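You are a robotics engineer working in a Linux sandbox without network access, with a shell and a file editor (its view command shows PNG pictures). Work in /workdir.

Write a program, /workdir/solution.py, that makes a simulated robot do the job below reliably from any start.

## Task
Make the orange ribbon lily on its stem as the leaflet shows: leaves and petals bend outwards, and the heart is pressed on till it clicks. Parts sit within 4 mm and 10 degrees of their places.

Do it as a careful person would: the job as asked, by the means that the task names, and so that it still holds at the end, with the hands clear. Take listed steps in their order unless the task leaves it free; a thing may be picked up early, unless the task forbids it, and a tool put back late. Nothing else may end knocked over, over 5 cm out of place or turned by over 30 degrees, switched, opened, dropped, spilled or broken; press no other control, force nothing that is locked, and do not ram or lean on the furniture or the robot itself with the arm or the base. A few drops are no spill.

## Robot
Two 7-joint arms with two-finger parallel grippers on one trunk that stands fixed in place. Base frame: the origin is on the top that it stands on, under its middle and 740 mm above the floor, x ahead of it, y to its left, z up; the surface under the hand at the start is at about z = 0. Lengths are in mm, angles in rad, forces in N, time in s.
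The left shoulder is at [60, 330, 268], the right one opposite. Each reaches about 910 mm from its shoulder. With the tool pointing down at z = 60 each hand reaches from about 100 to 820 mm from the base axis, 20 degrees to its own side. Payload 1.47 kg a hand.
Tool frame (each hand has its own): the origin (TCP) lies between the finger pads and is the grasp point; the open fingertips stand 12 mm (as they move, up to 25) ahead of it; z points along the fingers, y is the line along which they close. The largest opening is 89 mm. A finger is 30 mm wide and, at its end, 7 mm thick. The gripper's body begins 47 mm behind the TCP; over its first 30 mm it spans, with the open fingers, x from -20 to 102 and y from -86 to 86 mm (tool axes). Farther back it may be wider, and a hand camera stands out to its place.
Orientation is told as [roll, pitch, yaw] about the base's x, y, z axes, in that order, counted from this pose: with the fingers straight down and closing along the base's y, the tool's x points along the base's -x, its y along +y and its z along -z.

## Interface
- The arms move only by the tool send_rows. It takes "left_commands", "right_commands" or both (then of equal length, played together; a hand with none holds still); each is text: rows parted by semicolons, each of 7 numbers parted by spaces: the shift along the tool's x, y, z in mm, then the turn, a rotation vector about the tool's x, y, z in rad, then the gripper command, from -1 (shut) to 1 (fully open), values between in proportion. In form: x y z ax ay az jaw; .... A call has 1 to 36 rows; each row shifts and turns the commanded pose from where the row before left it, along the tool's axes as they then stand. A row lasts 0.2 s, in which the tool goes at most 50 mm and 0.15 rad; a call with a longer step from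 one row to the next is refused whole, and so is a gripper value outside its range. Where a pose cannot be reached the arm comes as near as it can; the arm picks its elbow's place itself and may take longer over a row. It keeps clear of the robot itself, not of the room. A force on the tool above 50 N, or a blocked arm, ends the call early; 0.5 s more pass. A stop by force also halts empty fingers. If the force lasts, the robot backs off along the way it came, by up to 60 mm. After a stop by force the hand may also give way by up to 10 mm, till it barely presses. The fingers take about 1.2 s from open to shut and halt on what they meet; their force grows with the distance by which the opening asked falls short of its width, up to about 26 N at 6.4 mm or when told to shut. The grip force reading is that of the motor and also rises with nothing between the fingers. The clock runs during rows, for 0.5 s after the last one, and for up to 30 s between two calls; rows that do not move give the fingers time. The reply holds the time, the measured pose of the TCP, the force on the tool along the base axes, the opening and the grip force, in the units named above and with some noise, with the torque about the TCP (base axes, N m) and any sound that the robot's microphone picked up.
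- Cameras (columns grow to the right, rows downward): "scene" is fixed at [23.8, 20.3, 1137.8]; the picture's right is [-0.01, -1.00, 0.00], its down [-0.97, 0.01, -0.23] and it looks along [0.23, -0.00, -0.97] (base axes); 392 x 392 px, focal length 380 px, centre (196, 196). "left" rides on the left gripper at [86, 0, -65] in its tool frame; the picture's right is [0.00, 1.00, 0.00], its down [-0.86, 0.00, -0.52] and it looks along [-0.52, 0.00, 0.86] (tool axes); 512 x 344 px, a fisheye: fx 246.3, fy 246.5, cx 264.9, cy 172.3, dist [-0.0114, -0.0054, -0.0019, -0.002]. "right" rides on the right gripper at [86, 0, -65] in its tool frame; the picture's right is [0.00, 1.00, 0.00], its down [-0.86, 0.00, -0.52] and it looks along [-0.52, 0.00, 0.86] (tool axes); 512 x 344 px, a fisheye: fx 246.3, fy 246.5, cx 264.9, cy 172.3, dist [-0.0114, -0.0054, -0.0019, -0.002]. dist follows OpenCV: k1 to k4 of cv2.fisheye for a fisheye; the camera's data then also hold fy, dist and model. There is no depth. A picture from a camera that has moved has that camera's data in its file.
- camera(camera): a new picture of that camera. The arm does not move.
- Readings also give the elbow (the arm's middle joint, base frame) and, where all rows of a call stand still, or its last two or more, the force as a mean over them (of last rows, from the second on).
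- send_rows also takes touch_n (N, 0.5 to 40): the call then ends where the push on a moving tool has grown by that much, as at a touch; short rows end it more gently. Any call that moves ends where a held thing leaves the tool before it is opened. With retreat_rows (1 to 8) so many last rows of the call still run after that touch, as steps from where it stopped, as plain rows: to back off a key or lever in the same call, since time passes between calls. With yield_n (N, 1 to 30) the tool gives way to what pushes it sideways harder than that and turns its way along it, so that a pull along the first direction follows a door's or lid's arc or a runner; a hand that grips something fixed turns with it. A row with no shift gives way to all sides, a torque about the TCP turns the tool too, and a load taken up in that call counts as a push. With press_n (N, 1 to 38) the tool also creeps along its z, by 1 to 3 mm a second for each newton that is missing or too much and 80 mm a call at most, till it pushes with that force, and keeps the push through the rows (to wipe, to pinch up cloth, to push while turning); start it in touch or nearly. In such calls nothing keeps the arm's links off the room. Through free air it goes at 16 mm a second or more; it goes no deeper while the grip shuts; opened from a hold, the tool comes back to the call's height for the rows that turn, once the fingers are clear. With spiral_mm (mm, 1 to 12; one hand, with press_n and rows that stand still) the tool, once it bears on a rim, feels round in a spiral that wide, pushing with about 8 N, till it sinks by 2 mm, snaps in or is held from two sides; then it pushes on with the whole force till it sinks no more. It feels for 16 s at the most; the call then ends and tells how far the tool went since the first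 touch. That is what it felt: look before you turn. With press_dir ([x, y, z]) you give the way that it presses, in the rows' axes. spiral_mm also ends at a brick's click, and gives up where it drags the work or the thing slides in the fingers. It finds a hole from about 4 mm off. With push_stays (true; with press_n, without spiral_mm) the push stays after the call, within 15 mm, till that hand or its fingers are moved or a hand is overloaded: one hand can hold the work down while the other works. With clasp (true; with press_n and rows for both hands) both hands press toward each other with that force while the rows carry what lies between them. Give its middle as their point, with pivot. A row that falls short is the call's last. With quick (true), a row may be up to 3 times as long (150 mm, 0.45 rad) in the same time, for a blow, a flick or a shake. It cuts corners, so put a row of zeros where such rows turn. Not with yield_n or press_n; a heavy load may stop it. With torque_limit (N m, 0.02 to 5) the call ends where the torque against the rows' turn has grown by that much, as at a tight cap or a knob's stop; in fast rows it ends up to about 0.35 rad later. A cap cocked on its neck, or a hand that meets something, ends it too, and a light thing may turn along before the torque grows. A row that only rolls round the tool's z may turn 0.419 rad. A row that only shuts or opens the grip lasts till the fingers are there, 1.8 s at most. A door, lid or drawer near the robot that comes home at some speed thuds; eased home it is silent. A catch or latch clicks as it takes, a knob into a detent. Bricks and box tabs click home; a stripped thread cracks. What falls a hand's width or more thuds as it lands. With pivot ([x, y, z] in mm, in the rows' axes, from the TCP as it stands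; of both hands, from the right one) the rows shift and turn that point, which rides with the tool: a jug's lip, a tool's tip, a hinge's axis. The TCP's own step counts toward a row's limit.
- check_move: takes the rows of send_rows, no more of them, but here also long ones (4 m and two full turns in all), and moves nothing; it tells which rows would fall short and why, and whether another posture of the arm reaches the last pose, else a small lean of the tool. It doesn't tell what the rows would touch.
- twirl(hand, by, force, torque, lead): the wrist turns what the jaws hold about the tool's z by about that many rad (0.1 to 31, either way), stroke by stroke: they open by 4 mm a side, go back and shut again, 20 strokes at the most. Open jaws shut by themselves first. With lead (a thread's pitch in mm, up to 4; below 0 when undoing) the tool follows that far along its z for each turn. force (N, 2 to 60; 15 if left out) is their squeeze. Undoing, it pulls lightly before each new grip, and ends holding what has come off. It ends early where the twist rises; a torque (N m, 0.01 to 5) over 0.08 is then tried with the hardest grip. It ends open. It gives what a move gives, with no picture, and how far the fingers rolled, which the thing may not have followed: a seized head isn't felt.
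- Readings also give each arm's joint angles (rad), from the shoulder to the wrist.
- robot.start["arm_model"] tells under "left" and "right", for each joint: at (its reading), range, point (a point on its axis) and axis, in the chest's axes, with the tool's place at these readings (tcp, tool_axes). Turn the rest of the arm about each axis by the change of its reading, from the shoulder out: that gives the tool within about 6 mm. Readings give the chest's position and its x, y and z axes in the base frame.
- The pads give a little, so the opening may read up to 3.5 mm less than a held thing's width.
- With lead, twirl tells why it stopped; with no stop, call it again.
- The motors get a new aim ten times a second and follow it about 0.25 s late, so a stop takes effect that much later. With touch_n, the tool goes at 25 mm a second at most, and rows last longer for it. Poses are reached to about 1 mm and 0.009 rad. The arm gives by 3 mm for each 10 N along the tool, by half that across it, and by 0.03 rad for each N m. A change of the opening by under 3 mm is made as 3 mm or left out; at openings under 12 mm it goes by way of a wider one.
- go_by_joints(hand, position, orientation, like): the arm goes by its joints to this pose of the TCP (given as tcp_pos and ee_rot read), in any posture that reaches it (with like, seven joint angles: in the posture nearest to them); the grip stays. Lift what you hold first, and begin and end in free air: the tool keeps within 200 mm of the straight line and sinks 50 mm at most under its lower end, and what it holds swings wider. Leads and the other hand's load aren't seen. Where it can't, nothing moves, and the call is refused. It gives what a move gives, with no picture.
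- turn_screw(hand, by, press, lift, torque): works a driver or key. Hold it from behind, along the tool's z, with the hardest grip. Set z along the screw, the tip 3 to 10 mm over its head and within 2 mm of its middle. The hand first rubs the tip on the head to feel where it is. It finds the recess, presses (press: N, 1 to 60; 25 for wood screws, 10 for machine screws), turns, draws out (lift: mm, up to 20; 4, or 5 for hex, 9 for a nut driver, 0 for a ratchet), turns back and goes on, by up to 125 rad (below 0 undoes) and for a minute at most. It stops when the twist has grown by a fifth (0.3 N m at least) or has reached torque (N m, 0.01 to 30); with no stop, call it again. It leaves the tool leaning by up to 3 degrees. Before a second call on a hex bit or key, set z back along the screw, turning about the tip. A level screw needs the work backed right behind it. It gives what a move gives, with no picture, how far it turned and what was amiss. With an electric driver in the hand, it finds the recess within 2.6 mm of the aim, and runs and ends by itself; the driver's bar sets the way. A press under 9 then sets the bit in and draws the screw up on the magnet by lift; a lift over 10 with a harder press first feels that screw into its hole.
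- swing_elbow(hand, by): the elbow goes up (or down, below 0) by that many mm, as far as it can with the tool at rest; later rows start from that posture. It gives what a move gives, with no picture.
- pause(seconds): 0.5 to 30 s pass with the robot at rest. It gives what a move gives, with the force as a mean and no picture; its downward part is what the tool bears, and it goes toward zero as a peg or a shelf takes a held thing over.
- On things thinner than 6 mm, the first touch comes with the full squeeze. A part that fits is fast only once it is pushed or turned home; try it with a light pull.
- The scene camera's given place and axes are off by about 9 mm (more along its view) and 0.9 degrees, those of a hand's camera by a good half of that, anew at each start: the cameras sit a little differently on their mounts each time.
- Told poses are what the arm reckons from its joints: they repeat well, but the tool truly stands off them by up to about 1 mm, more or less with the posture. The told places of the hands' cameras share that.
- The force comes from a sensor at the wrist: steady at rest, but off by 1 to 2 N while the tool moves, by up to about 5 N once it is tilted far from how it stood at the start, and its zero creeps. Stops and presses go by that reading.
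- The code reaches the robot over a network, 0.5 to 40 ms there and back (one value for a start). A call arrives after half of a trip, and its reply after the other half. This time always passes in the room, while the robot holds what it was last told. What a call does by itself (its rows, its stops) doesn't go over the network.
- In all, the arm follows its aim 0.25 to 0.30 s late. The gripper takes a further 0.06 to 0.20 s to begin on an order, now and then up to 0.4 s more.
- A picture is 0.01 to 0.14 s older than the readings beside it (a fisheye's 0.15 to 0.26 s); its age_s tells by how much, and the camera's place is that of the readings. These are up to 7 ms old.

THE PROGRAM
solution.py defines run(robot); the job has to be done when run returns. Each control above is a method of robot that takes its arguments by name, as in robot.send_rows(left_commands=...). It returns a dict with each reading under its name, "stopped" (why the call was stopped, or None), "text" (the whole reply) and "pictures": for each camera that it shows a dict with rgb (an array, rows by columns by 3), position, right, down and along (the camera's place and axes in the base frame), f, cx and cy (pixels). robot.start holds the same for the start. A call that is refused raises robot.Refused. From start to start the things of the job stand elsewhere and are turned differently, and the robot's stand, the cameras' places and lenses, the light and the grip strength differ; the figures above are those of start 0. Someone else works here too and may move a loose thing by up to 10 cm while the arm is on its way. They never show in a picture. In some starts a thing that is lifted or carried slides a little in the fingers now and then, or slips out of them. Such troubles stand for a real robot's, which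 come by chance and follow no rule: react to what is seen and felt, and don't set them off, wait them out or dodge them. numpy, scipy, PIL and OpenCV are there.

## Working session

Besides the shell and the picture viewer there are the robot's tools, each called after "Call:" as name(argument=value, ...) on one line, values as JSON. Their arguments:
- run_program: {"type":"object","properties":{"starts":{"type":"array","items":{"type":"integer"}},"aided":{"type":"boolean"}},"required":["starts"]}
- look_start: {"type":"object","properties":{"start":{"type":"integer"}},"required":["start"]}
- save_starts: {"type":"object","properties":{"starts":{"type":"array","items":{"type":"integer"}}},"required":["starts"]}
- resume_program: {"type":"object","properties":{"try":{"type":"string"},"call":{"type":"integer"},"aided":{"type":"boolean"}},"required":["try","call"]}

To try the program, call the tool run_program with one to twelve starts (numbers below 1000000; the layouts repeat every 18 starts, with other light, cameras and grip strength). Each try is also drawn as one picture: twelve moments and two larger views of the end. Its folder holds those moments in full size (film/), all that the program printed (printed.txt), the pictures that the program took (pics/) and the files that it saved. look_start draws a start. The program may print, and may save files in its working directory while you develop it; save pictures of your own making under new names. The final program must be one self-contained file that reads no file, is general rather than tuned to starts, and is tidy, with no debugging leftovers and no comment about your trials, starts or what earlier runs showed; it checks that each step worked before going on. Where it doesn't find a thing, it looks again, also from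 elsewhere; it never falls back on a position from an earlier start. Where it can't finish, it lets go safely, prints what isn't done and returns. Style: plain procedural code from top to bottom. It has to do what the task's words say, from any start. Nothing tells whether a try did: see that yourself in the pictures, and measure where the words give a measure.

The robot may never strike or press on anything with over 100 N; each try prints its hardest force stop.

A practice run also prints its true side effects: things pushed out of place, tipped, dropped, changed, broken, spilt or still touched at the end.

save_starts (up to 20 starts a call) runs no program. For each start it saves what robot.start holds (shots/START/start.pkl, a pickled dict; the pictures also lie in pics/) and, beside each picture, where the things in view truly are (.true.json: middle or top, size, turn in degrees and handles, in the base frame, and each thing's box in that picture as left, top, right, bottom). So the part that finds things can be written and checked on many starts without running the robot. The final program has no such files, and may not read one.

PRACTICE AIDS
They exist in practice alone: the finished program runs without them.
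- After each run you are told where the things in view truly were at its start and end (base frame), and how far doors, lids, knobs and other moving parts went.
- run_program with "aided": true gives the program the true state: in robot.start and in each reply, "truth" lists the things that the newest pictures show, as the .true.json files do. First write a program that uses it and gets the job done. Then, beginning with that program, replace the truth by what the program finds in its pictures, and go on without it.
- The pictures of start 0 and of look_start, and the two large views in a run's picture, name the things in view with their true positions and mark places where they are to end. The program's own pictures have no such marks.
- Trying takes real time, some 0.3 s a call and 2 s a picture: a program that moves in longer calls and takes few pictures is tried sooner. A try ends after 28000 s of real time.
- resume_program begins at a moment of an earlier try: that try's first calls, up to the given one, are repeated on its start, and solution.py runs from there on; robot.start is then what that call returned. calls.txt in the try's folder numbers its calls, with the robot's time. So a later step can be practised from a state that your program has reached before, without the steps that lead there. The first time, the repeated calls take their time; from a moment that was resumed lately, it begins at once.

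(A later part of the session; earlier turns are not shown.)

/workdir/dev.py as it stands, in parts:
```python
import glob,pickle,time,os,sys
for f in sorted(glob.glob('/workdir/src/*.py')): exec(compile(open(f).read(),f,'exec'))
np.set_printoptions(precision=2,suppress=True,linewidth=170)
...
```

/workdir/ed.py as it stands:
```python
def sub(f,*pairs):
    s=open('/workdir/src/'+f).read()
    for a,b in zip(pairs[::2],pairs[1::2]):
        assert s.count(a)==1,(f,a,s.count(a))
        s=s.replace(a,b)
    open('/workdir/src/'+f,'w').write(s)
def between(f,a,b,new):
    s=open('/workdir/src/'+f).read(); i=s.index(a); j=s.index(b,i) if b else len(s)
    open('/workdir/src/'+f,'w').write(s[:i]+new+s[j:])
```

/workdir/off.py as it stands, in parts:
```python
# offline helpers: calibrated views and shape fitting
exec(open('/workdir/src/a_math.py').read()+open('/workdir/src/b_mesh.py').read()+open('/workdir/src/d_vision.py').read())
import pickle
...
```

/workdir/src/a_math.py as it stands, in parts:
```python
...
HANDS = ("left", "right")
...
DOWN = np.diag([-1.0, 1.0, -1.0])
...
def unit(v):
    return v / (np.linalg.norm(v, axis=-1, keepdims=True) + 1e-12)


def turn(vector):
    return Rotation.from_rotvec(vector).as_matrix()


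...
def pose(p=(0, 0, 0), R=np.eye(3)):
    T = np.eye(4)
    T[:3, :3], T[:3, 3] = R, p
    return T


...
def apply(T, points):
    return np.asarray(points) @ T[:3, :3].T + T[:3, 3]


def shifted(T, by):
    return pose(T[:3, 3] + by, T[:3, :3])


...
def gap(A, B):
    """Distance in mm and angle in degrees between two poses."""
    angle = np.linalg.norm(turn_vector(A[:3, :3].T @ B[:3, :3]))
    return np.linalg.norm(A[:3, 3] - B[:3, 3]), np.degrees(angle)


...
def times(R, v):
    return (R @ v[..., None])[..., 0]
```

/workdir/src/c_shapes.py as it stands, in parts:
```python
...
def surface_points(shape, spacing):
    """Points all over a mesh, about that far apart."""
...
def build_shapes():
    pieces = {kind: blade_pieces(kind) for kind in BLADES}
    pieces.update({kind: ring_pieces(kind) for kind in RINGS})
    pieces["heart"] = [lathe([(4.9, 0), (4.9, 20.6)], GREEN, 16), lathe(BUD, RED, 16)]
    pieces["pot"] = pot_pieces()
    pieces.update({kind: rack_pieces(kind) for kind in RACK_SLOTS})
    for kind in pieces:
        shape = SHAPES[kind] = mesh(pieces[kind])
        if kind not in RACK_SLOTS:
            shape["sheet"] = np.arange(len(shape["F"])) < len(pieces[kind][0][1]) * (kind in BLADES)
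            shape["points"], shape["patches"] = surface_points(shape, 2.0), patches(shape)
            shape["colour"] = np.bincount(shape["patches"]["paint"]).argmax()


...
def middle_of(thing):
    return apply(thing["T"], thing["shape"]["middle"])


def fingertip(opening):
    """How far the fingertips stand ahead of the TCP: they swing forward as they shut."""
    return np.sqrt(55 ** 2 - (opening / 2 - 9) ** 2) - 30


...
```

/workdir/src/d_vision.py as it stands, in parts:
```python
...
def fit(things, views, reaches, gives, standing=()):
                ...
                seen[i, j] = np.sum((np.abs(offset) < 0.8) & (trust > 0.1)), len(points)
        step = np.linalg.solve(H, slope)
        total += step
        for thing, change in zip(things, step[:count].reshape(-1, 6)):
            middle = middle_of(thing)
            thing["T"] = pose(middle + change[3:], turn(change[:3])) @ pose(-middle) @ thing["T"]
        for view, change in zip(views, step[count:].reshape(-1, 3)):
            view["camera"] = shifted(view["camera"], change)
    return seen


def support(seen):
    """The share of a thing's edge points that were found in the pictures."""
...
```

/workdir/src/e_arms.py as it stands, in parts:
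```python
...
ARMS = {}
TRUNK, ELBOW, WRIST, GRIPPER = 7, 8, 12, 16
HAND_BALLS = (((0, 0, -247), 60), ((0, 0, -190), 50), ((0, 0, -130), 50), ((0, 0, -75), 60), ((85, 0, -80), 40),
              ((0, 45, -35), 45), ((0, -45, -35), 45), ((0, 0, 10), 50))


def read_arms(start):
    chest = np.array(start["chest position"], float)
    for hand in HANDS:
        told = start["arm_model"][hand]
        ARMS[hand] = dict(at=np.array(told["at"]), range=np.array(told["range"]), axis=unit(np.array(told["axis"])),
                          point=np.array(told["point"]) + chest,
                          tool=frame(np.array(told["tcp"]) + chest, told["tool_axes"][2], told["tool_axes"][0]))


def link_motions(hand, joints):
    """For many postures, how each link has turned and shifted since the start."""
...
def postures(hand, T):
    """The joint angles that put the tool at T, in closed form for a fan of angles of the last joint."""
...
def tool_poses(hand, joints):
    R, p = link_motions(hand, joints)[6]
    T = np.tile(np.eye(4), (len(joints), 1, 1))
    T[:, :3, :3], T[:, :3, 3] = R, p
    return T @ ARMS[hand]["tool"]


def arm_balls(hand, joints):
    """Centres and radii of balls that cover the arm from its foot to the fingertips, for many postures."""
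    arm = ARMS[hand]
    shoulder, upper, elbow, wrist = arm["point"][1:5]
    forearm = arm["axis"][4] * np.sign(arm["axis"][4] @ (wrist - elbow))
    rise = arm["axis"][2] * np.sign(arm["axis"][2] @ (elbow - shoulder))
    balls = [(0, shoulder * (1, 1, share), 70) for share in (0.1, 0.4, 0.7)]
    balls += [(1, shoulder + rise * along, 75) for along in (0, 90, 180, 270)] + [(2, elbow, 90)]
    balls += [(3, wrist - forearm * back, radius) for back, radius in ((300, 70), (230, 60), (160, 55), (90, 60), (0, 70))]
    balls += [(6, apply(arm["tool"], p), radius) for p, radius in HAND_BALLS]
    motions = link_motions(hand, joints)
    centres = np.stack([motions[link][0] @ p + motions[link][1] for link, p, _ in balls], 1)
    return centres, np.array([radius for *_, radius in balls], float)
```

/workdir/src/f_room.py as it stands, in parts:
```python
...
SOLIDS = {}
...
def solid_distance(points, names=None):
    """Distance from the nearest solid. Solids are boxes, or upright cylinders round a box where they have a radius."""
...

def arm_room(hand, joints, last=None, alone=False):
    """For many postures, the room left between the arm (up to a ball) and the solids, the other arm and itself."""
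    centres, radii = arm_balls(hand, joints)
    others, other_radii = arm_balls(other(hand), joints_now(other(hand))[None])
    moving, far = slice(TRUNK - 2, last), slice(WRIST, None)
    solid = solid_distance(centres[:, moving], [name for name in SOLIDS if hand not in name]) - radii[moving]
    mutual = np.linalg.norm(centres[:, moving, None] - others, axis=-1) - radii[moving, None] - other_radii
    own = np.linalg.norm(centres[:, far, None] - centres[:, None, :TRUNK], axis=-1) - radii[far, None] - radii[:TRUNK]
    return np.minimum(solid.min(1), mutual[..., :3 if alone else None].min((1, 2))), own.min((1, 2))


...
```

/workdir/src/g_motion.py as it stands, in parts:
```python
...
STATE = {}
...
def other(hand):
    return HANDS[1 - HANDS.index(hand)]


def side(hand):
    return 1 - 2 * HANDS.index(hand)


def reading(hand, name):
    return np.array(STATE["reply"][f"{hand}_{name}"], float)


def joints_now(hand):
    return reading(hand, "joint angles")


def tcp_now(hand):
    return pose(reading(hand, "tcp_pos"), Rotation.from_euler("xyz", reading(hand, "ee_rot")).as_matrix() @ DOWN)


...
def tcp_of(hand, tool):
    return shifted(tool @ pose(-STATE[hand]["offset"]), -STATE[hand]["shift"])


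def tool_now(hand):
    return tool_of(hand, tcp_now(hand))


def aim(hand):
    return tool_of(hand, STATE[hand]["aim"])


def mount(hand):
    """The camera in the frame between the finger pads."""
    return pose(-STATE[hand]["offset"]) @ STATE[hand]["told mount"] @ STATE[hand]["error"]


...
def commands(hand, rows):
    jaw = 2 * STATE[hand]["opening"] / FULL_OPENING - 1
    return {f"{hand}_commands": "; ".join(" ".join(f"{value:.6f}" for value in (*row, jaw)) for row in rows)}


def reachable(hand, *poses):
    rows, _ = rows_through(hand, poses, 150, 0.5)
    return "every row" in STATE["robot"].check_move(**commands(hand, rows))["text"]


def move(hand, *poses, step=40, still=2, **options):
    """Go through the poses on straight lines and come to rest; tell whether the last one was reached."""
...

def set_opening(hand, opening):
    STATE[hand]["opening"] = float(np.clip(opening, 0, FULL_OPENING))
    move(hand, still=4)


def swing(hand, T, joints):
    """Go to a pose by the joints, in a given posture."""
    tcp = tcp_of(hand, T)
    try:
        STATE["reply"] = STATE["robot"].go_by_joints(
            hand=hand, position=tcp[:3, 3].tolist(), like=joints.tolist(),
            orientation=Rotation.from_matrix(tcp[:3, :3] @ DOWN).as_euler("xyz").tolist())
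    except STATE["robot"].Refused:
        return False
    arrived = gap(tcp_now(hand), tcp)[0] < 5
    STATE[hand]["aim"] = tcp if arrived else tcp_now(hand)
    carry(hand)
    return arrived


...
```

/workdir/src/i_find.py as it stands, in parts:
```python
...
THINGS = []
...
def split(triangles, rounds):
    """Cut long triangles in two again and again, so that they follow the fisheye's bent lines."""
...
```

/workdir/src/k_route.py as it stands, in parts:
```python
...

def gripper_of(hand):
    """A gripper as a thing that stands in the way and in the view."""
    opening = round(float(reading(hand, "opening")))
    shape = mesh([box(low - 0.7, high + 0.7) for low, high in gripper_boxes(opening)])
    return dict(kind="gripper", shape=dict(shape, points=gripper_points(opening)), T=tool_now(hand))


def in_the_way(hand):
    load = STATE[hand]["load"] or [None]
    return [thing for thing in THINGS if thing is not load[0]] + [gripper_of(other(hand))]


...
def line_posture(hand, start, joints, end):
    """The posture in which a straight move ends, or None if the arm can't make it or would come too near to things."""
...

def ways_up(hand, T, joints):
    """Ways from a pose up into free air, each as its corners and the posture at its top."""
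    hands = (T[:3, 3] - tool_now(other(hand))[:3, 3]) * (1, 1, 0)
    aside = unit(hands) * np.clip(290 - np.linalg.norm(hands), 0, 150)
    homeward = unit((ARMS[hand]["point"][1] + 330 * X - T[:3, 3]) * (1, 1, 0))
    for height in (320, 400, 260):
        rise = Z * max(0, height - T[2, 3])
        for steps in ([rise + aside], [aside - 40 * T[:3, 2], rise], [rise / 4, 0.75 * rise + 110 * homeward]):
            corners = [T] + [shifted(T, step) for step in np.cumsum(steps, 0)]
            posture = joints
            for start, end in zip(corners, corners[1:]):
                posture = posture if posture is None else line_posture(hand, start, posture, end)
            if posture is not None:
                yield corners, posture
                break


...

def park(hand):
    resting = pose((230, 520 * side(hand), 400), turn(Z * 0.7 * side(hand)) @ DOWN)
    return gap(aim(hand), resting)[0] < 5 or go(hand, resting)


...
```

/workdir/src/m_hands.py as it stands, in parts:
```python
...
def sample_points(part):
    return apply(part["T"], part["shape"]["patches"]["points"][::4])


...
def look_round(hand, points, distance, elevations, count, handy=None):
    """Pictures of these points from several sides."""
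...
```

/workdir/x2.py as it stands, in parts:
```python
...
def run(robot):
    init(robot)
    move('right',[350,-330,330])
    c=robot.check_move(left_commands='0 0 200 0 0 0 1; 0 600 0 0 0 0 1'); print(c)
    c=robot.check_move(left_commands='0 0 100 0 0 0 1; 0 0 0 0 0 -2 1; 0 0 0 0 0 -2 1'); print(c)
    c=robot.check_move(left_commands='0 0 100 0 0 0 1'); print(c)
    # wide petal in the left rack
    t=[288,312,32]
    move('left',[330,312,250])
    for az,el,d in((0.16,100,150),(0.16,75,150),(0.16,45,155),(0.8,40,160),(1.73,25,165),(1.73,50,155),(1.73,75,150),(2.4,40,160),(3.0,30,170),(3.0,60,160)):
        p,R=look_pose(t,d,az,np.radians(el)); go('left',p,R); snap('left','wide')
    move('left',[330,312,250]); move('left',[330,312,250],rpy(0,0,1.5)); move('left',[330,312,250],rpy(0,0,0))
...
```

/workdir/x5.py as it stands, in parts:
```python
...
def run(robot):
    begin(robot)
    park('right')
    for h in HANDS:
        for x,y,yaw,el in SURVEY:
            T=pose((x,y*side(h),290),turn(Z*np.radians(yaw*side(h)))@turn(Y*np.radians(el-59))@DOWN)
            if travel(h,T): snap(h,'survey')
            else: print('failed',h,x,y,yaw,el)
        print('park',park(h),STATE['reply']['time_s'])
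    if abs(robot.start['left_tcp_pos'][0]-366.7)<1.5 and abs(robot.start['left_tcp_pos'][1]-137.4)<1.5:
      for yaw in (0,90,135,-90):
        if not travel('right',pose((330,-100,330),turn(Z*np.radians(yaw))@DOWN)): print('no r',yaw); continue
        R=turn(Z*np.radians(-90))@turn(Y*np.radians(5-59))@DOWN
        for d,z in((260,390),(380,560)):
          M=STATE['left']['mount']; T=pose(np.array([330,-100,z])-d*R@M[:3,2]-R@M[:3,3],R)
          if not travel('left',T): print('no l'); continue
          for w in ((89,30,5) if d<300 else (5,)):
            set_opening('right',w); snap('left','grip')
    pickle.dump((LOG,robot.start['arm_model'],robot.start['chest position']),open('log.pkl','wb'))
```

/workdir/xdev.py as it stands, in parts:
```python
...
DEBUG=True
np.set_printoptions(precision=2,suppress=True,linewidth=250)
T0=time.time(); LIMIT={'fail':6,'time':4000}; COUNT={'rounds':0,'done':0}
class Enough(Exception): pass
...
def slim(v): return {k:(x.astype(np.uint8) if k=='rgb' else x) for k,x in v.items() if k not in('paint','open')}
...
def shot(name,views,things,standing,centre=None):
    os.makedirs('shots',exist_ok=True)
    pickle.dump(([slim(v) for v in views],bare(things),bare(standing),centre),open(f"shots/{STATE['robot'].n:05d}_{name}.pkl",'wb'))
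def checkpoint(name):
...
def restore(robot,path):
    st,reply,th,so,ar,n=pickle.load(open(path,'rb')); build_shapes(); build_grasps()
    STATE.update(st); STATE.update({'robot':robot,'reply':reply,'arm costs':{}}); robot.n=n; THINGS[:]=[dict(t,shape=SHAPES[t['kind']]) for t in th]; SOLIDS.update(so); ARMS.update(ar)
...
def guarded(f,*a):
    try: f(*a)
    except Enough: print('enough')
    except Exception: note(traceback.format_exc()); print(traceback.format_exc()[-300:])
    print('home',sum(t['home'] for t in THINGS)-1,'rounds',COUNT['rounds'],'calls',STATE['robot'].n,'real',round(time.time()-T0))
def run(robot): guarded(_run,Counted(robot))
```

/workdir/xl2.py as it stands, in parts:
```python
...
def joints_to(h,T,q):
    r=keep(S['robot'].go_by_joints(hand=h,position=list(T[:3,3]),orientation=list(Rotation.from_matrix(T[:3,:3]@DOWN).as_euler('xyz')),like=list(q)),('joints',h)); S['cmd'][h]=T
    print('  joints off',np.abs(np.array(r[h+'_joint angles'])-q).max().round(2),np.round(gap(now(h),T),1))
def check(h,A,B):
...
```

View /workdir/runs/012_start1/film.png

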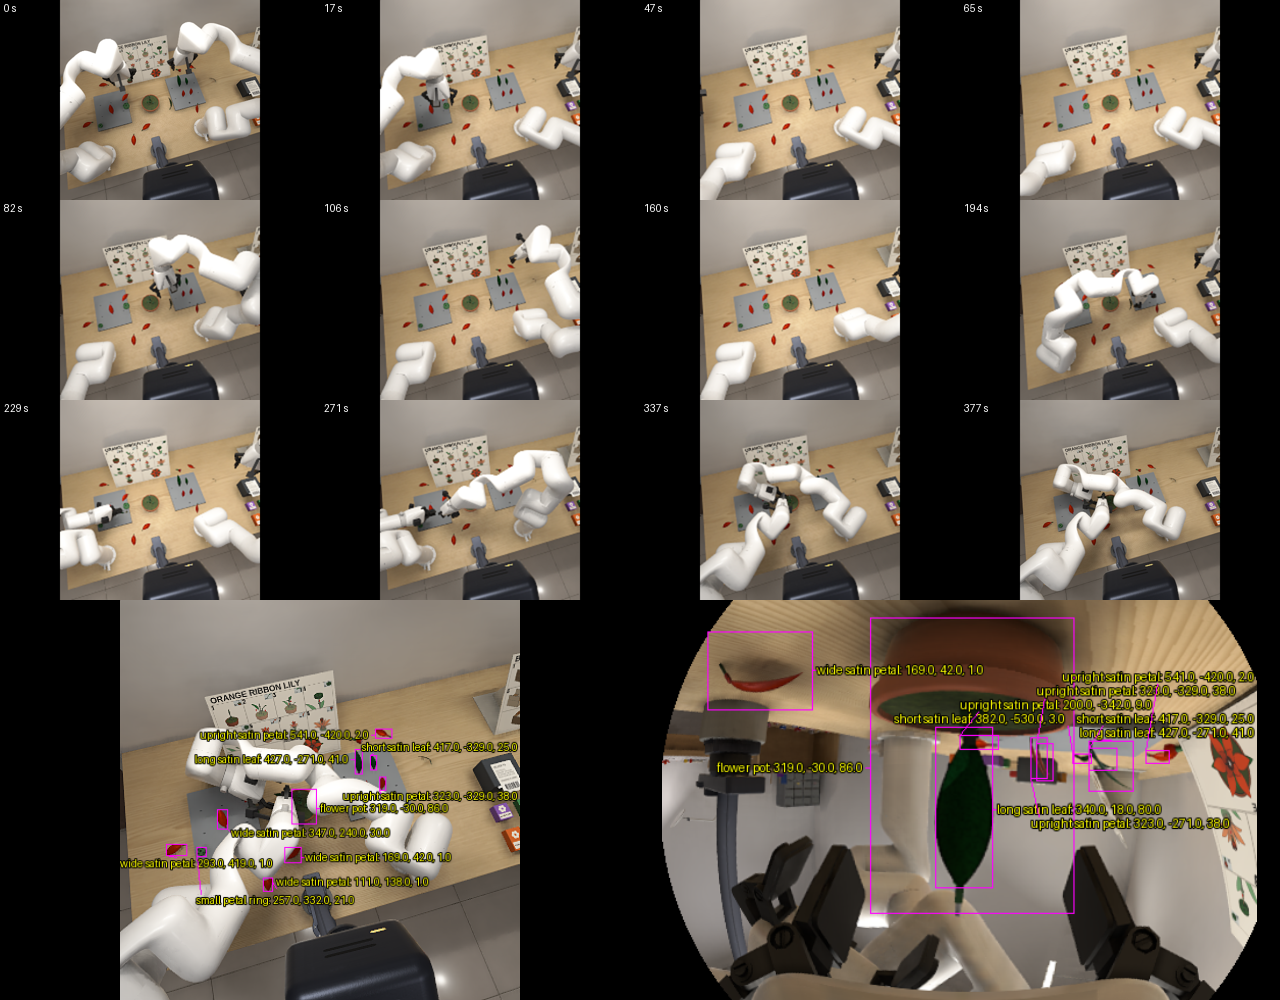

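```bash
cd /workdir && python - <<'E'
from ed import *
between('e_arms.py','TRUNK, ELBOW','def read_arms','''TRUNK, ELBOW, WRIST, GRIPPER = 7, 8, 12, 16


''')
between('e_arms.py','def arm_balls',None,'''def hand_balls(opening):
    y, tip = opening / 2, fingertip(opening)
    balls = [((0, 0, -247), 62), ((0, 0, -190), 58), ((0, 0, -135), 58), ((-45, 0, -98), 28), ((55, 0, -115), 40),
             ((91, 0, -78), 33)]
    finger = [((0, 24, -95), 45), ((3, 28, -62), 35), ((0, y + 30, tip - 66), 22), ((0, y + 10, tip - 50), 22),
              ((0, y + 5, tip - 26), 18), ((8, y + 4, tip - 8), 12), ((-8, y + 4, tip - 8), 12)]
    return balls + finger + [((x, -y, z), radius) for (x, y, z), radius in finger]


def arm_balls(hand, joints):
    """Centres and radii of balls that cover the arm from its foot to the fingertips and the load, for many postures."""
    arm = ARMS[hand]
    shoulder, upper, elbow, wrist = arm["point"][1:5]
    forearm = arm["axis"][4] * np.sign(arm["axis"][4] @ (wrist - elbow))
    rise = arm["axis"][2] * np.sign(arm["axis"][2] @ (elbow - shoulder))
    balls = [(0, shoulder * (1, 1, share), 70) for share in (0.1, 0.4, 0.7)]
    balls += [(1, shoulder + rise * along, 75) for along in (0, 90, 180, 270)] + [(2, elbow, 90)]
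    balls += [(3, wrist - forearm * back, radius) for back, radius in ((300, 70), (230, 60), (160, 55), (90, 60), (0, 70))]
    carried = hand_balls(STATE[hand]["opening"])
    if STATE[hand]["load"]:
        part, grip = STATE[hand]["load"]
        carried = hand_balls(reading(hand, "opening")) + [(p, 9) for p in apply(grip, part["shape"]["beads"])]
    balls += [(6, apply(arm["tool"], p), radius) for p, radius in carried]
    links, points, radii = map(np.array, zip(*balls))
    R, p = (np.stack(np.broadcast_arrays(*motion), 1)[:, links] for motion in zip(*link_motions(hand, joints)))
    return times(R, points) + p, radii.astype(float)
''')
sub('c_shapes.py','''            shape["colour"] =''','''            shape["beads"] = surface_points(shape, 12.0)
            shape["colour"] =''')
between('f_room.py','def arm_room',None,'''def ball_gaps(centres, radii, others, other_radii):
    """For each posture, the least gap between two sets of balls."""
    squares = (np.sum(centres ** 2, -1)[..., None] + np.sum(others ** 2, -1)[:, None]
               - 2 * centres @ others.transpose(0, 2, 1))
    return (np.sqrt(np.maximum(squares, 0)) - radii[:, None] - other_radii).min((1, 2))


def arm_room(hand, joints, last=None, alone=False, obstacles=None):
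    """For many postures, the room of the arm's balls up to a last one: to the solids, the other arm and a tree of
    obstacle points, and to the arm itself."""
    centres, radii = arm_balls(hand, joints)
    others, other_radii = arm_balls(other(hand), joints_now(other(hand))[None])
    moving, standing = slice(TRUNK - 2, last), slice(3 if alone else None)
    names = [name for name in SOLIDS if hand not in name and (name != "flower" or obstacles is None)]
    distance = solid_distance(centres[:, moving], names)
    if obstacles is not None:
        distance = np.minimum(distance, obstacles.query(centres[:, moving], distance_upper_bound=130)[0])
    mutual = ball_gaps(centres[:, moving], radii[moving], others[:, standing], other_radii[standing])
    own = ball_gaps(centres[:, WRIST:], radii[WRIST:], centres[:, :TRUNK], radii[:TRUNK])
    return np.minimum((distance - radii[moving]).min(1), mutual), own


def joint_slack(hand, joints):
    limits = ARMS[hand]["range"]
    return np.minimum(joints - limits[:, 0], limits[:, 1] - joints).min(1)


def good_postures(hand, T, alone=False):
    """The postures for a tool pose that keep the arm clear, with their costs, the best first."""
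    joints = postures(hand, T)
    if not len(joints):
        return joints, np.zeros(0)
    slack, (room, own) = joint_slack(hand, joints), arm_room(hand, joints, GRIPPER, alone)
    centres = arm_balls(hand, joints)[0]
    across = np.maximum(0, 80 - side(hand) * centres[:, TRUNK:GRIPPER, 1]).mean(1)
    cost = (2 - centres[:, ELBOW - 1, 2] / 300 + across / 40 + 10 * np.maximum(0, 0.35 - slack)
            + np.maximum(0, 50 - own) / 15 + np.maximum(0, 40 - room) / 10 + 0.2 * np.abs(joints[:, 2])
            + 0.5 * np.maximum(0, abs(joints[:, 4]) - 1.5) + 0.3 * np.maximum(0, np.abs(joints[:, 0]) - 1.8)
            + 4 * np.maximum(0, 0.75 - joints[:, 3]))
    order = [k for k in np.argsort(cost) if room[k] > 8 and own[k] > 0 and slack[k] > 0.08]
    return joints[order], cost[order]
''')
between('k_route.py','def ways_up','def park','''def lead(hand, T, joints, obstacles):
    """A straight way from a pose near to things out into free air: its end, and the posture there."""
    best = arm_room(hand, joints[None], obstacles=obstacles)[0][0], T, joints
    for length, way in itertools.product((30, 60, 100), (Z, -T[:3, 2], unit(Z - T[:3, 2]))):
        if best[0] > 18:
            break
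        end = shifted(T, length * way)
        posture = line_posture(hand, T, joints, end)
        if posture is not None:
            room = arm_room(hand, posture[None], obstacles=obstacles)[0][0]
            best = (room, end, posture) if room > best[0] + 3 else best
    return best[1:]


def find_way(hand, start, end, obstacles, shunned):
    """Postures between which the joints can run straight from one posture to another, or None. Two trees of such
    runs grow from both ends till they meet."""
    def room_in(joints):
        room, own = arm_room(hand, joints, obstacles=obstacles)
        return np.min([room, own + 10, 200 * joint_slack(hand, joints), 100 * joints[:, 3] - 15], 0)

    ends = np.array([start, end])
    cramped = room_in(ends) - 2

    def run_on(a, b):
        way = np.linspace(a, b, int(np.linalg.norm((b - a) * LEVERS) / 22) + 2)
        needed = np.minimum(22, (cramped + 50 * np.linalg.norm(way[:, None] - ends, axis=2)).min(1))
        free = room_in(way) > needed
        for joints in shunned:
            free &= np.linalg.norm(way - joints, axis=1) > 0.25
        return (b, True) if free.all() else (way[max(free.argmin() - 3, 0)], False)

    def grow(tree, target):
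        branch = min(tree, key=lambda branch: np.linalg.norm((branch[-1] - target) * LEVERS))
        reached, arrived = run_on(branch[-1], target)
        tree.append(branch + [reached])
        return arrived

    trees, target = ([[start]], [[end]]), start
    for attempt in range(200):
        grow(trees[attempt % 2], target)
        if grow(trees[1 - attempt % 2], trees[attempt % 2][-1][-1]):
            stations, way = trees[0][-1] + trees[1][-1][-2::-1], [start]
            while len(stations) > 1:
                k = next(k for k in range(len(stations) - 1, 0, -1) if k == 1 or run_on(stations[0], stations[k])[1])
                stations = stations[k:]
                way.append(stations[0])
            return way
        target = start + (end - start) * STATE["chance"].random()
        target += STATE["chance"].normal(0, min(0.25 + attempt / 60, 1.0), 7)
    return None


def swing_on(hand, start, end, T=None):
    """Run the joints straight to a posture, in legs in which the tool stays near its straight line; return None, or
    else the posture that wasn't reached."""
    tools = tool_poses(hand, np.linspace(start, end, 9))
    track, span = tools[:, :3, 3], np.abs(end - start).max()
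    astray = np.linalg.norm(track - np.linspace(track[0], track[-1], 9), axis=1).max()
    if astray < 120 and track[:, 2].min() > min(track[0, 2], track[-1, 2]) - 30:
        if swing(hand, tools[-1] if T is None else T, end):
            return None if np.abs(joints_now(hand) - end).max() < 0.3 else end
        if span < 0.4 or np.abs(joints_now(hand) - start).max() > 0.3:
            return end
    middle = (start + end) / 2
    failed = swing_on(hand, start, middle)
    return swing_on(hand, middle, end, T) if failed is None else failed


def travel(hand, T, joints):
    """Go out into free air, over by the joints and in again to a pose, in a given posture."""
    things = [thing for thing in in_the_way(hand)[:-1] if "beads" in thing["shape"]]
    obstacles = cKDTree(np.vstack([(0, 0, -1000), *(apply(thing["T"], thing["shape"]["points"][::3]) for thing in things)]))
    entry, posture = lead(hand, T, joints, obstacles)
    shunned = []
    for _ in range(3):
        start = lead(hand, aim(hand), joints_now(hand), obstacles)[0]
        if gap(start, aim(hand))[0] > 1:
            move(hand, start, step=25)
        way = find_way(hand, joints_now(hand), posture, obstacles, shunned)
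        if way is None:
            if DEBUG: note('   no path', hand, joints_now(hand), posture, arm_room(hand, np.array([joints_now(hand), posture]), obstacles=obstacles))
            return False
        for k in range(1, len(way)):
            failed = swing_on(hand, way[k - 1], way[k], entry if k == len(way) - 1 else None)
            if failed is not None:
                shunned.append(failed)
                break
        else:
            return move(hand, T, step=25)
    return False


def go(hand, T, onward=()):
    """Go to a pose in free air, and tell whether that worked and the onward poses are in reach from there."""
    choices, costs = good_postures(hand, onward[-1] if len(onward) else T)
    if not len(choices):
        return False
    distance, angle = gap(aim(hand), T)
    posture = line_posture(hand, aim(hand), joints_now(hand), T) if distance < 200 and angle < 45 else None
    if posture is not None and np.any((np.abs(choices - posture).max(1) < 0.5) & (costs < costs[0] + 1.5)):
        if reachable(hand, T, *onward) and move(hand, T):
            return True
    tried, there = [], good_postures(hand, T)[0]
    for joints in choices[np.argsort(costs + 0.25 * np.linalg.norm(choices - joints_now(hand), axis=1))]:
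        if len(there) and len(tried) < 3 and all(np.abs(joints - earlier).max() > 0.6 for earlier in tried):
            posture = there[np.linalg.norm(there - joints, axis=1).argmin()]
            if np.abs(posture - joints).max() < 0.9:
                tried.append(joints)
                if travel(hand, T, posture) and (not len(onward) or reachable(hand, *onward)):
                    return True
    return False


''')
sub('k_route.py','''def gripper_of(hand):''','''LEVERS = np.array([600, 600, 400, 450, 250, 250, 110])


def gripper_of(hand):''')
sub('d_vision.py','''    return seen


def support''','''    if DEBUG: LAST[:] = views
    return seen


def support''')
sub('g_motion.py','''    except STATE["robot"].Refused:
        return False
''','''    except STATE["robot"].Refused:
        if DEBUG: SWINGS.append((hand, joints_now(hand), joints, None, joints_now(other(hand))))
        return False
''','''    tcp = tcp_of(hand, T)
    try:''','''    tcp = tcp_of(hand, T)
    if DEBUG: before = joints_now(hand)
    try:''','''    arrived = gap(tcp_now(hand), tcp)[0] < 5
''','''    if DEBUG: SWINGS.append((hand, before, joints, joints_now(hand), joints_now(other(hand))))
    arrived = gap(tcp_now(hand), tcp)[0] < 5
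''')
E
python - <<'E'
s=open('/workdir/xdev.py').read()
s=s.replace("T0=time.time();","LAST=[]; SWINGS=[]\nT0=time.time();")
s=s.replace("pickle.dump(([slim(v) for v in views]","views=LAST if name=='measure' else views\n    pickle.dump(([slim(v) for v in views]")
s=s.replace("    print('home'","    pickle.dump(SWINGS,open('swings.pkl','wb')); print('refused',sum(s[3] is None for s in SWINGS),'of',len(SWINGS),end=' ')\n    print('home'")
open('/workdir/xdev.py','w').write(s)
E
cat > sim.py <<'E'
# offline kinematic stand-in for the robot, to try routing
import sys,glob
src=''.join(open(f).read() for f in sorted(glob.glob('/workdir/src/*.py')))+open('/workdir/xdev.py').read()
exec(compile(src,'all','exec'))
def note(*a): print(f'{time.time()-T0:5.1f}',*a)
class Sim:
    class Refused(Exception): pass
    n=0
    def put(s,h,q):
        r=dict(STATE['reply']); T=tool_poses(h,q[None])[0]; r[h+'_joint angles']=q; r[h+'_tcp_pos']=T[:3,3]; r[h+'_ee_rot']=Rotation.from_matrix(T[:3,:3]@DOWN).as_euler('xyz'); r['stopped']=None; r[h+'_opening']=max(STATE[h]['opening'],5); s.n+=1; return r
    def go_by_joints(s,hand,position,like,orientation): return s.put(hand,np.array(like))
    def check_move(s,**k): return dict(text='every row')
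    def send_rows(s,**k):
        h='left' if 'left_commands' in k else 'right'; T=STATE[h]['aim']; q=joints_now(h)
        for row in k[h+'_commands'].split(';'):
            v=np.array(row.split(),float); T=T@pose(v[:3],turn(v[3:6])); P=postures(h,T)
            if len(P) and v[:6].any(): q=P[np.linalg.norm(P-q,axis=1).argmin()]
        return s.put(h,q)
E
cat > t4.py <<'E'
exec(open('sim.py').read())
for run,k in ((0,0),(1,1),(2,1),(3,0)):
    restore(Sim(),sorted(glob.glob(f'runs/012_start{run}/cp/*'))[k])
    look=lambda h: dict(camera=tool_now(h)@mount(h))
    for h in HANDS: t=time.time(); n=STATE['robot'].n; print(run,h,'park',park(h),round(time.time()-t,1),STATE['robot'].n-n)
    out=[]
    for p in THINGS[3::2]:
        h=HANDS[int(middle_of(p)[1]<0)]; park(other(h)); t=time.time(); n=STATE['robot'].n
        V=look_round(h,sample_points(p),175,(45,60,75),3); out.append((len(V),round(time.time()-t,1),STATE['robot'].n-n))
    print(out)
E
python t4.py
```

```text
0 left park True 0.0 0
0 right park True 0.0 2
[(3, 1.5, 12), (3, 2.4, 17), (3, 2.0, 9), (3, 1.2, 10), (3, 1.4, 9), (3, 1.4, 6), (3, 1.9, 9), (3, 1.6, 9), (3, 1.3, 10)]
1 left park True 0.8 7
1 right park True 0.0 3
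[(3, 1.6, 8), (3, 1.1, 9), (3, 1.3, 7), (3, 1.0, 7), (3, 1.6, 8), (3, 2.1, 11), (3, 1.3, 8), (3, 1.4, 12), (3, 1.3, 7)]
2 left park True 0.0 3
2 right park True 0.0 0
[(3, 1.1, 7), (3, 1.2, 10), (3, 1.4, 9), (3, 1.4, 12), (3, 1.6, 7), (3, 1.2, 7), (3, 1.1, 7), (3, 1.7, 7), (3, 1.7, 10)]
3 left park True 0.0 0
3 right park True 0.0 2
[(3, 2.0, 11), (3, 2.3, 9), (3, 1.8, 7), (3, 1.2, 7), (3, 1.5, 7), (3, 1.9, 10), (3, 1.8, 8), (3, 1.1, 7), (3, 1.8, 13)]
```

```bash
cd /workdir; ls; wc -l src/*.py xdev.py x8.py; cat mk.sh; cat x8.py; cat xdev.py
```

```text
ba.py
ba_006_start0_left.pkl
ba_006_start0_right.pkl
ba_006_start18_left.pkl
ba_006_start18_right.pkl
ba_left.pkl
ba_right.pkl
cache
dev.py
ed.py
fing.pkl
fv_006_start0_left.pkl
fv_006_start0_right.pkl
fv_006_start18_left.pkl
fv_006_start18_right.pkl
geo.py
mk.sh
mont.py
o1
o2
off.py
par0.pkl
par1.pkl
par2.pkl
par3.pkl
par_pot.pkl
par_rest.pkl
par_wide.pkl
pics
runs
shots
shp.py
sim.py
solution.py
src
src_old
start0
sv.py
t.py
t2.py
t3.py
t4.py
truth.py
v
x1.py
x2.py
x3.py
x4.py
x5.py
x6.py
x7.py
x8.py
xdev.py
xl2.py
xlib.py
    73 src/a_math.py
    67 src/b_mesh.py
   135 src/c_shapes.py
   191 src/d_vision.py
   108 src/e_arms.py
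    82 src/f_room.py
   129 src/g_motion.py
   124 src/h_sight.py
   298 src/i_find.py
   288 src/j_plan.py
   202 src/k_route.py
    42 src/l_survey.py
   406 src/m_hands.py
    53 xdev.py
     1 x8.py
  2199 total
cd /workdir; cat src/*.py xdev.py $1 > solution.py; python -m pyflakes solution.py 2>/dev/null | head
LIMIT.update(fail=3,parts=6)


# dev overlay
import pickle,sys,time,os,traceback
DEBUG=True
np.set_printoptions(precision=2,suppress=True,linewidth=250)
LAST=[]; SWINGS=[]
T0=time.time(); LIMIT={'fail':6,'time':4000}; COUNT={'rounds':0,'done':0}
class Enough(Exception): pass
def note(*a):
    with open('log.txt','a') as f: print(f"{STATE['robot'].n:5d} {time.time()-T0:5.0f}",*a,file=f)
class Counted:
    def __init__(s,r): s.r=r; s.n=0; s.start=r.start; s.Refused=r.Refused
    def __getattr__(s,k):
        f=getattr(s.r,k)
        def g(**a):
            s.n+=1
            try: out=f(**a)
            except s.Refused as e: note('   REFUSED',k,str(e)[:120]); raise
            if out.get('stopped'): note('   STOPPED',k,out['stopped'][:140])
            snd=[l for l in out.get('text','').split('\n') if 'sound' in l.lower() or 'heard' in l.lower()]
            if snd: note('   SOUND',snd)
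            return out
        return g
def slim(v): return {k:(x.astype(np.uint8) if k=='rgb' else x) for k,x in v.items() if k not in('paint','open')}
def bare(ts): return [{k:x for k,x in t.items() if k!='shape'} for t in ts]
def shot(name,views,things,standing,centre=None):
    os.makedirs('shots',exist_ok=True)
    views=LAST if name=='measure' else views
    pickle.dump(([slim(v) for v in views],bare(things),bare(standing),centre),open(f"shots/{STATE['robot'].n:05d}_{name}.pkl",'wb'))
def checkpoint(name):
    os.makedirs('cp',exist_ok=True)
    open(f'cp/{name}.pkl','wb').write(pickle.dumps(({k:v for k,v in STATE.items() if k not in('robot','reply','arm costs')},{k:v for k,v in STATE['reply'].items() if k!='pictures'},bare(THINGS),SOLIDS,ARMS,STATE['robot'].n)))
def restore(robot,path):
    st,reply,th,so,ar,n=pickle.load(open(path,'rb')); build_shapes(); build_grasps()
    STATE.update(st); STATE.update({'robot':robot,'reply':reply,'arm costs':{}}); robot.n=n; THINGS[:]=[dict(t,shape=SHAPES[t['kind']]) for t in th]; SOLIDS.update(so); ARMS.update(ar)
def progress(to_do):
    checkpoint(f"{STATE['robot'].n:05d}"); COUNT.setdefault('first',len(to_do)); COUNT['done']=17-len(to_do)
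    if COUNT['rounds']-(COUNT['first']-len(to_do))>=LIMIT['fail'] or time.time()-T0>LIMIT['time'] or 17-len(to_do)>=LIMIT.get('parts',99): raise Enough()
    COUNT['rounds']+=1
_go=go
def go(hand,T,onward=()):
    ok=_go(hand,T,onward)
    if not ok: note('   no way',hand,sys._getframe(1).f_code.co_name,T[:3,3],T[:3,2])
    return ok
_run=run
def guarded(f,*a):
    try: f(*a)
    except Enough: print('enough')
    except Exception: note(traceback.format_exc()); print(traceback.format_exc()[-300:])
    pickle.dump(SWINGS,open('swings.pkl','wb')); print('refused',sum(s[3] is None for s in SWINGS),'of',len(SWINGS),end=' ')
    print('home',sum(t['home'] for t in THINGS)-1,'rounds',COUNT['rounds'],'calls',STATE['robot'].n,'real',round(time.time()-T0))
def run(robot): guarded(_run,Counted(robot))
```

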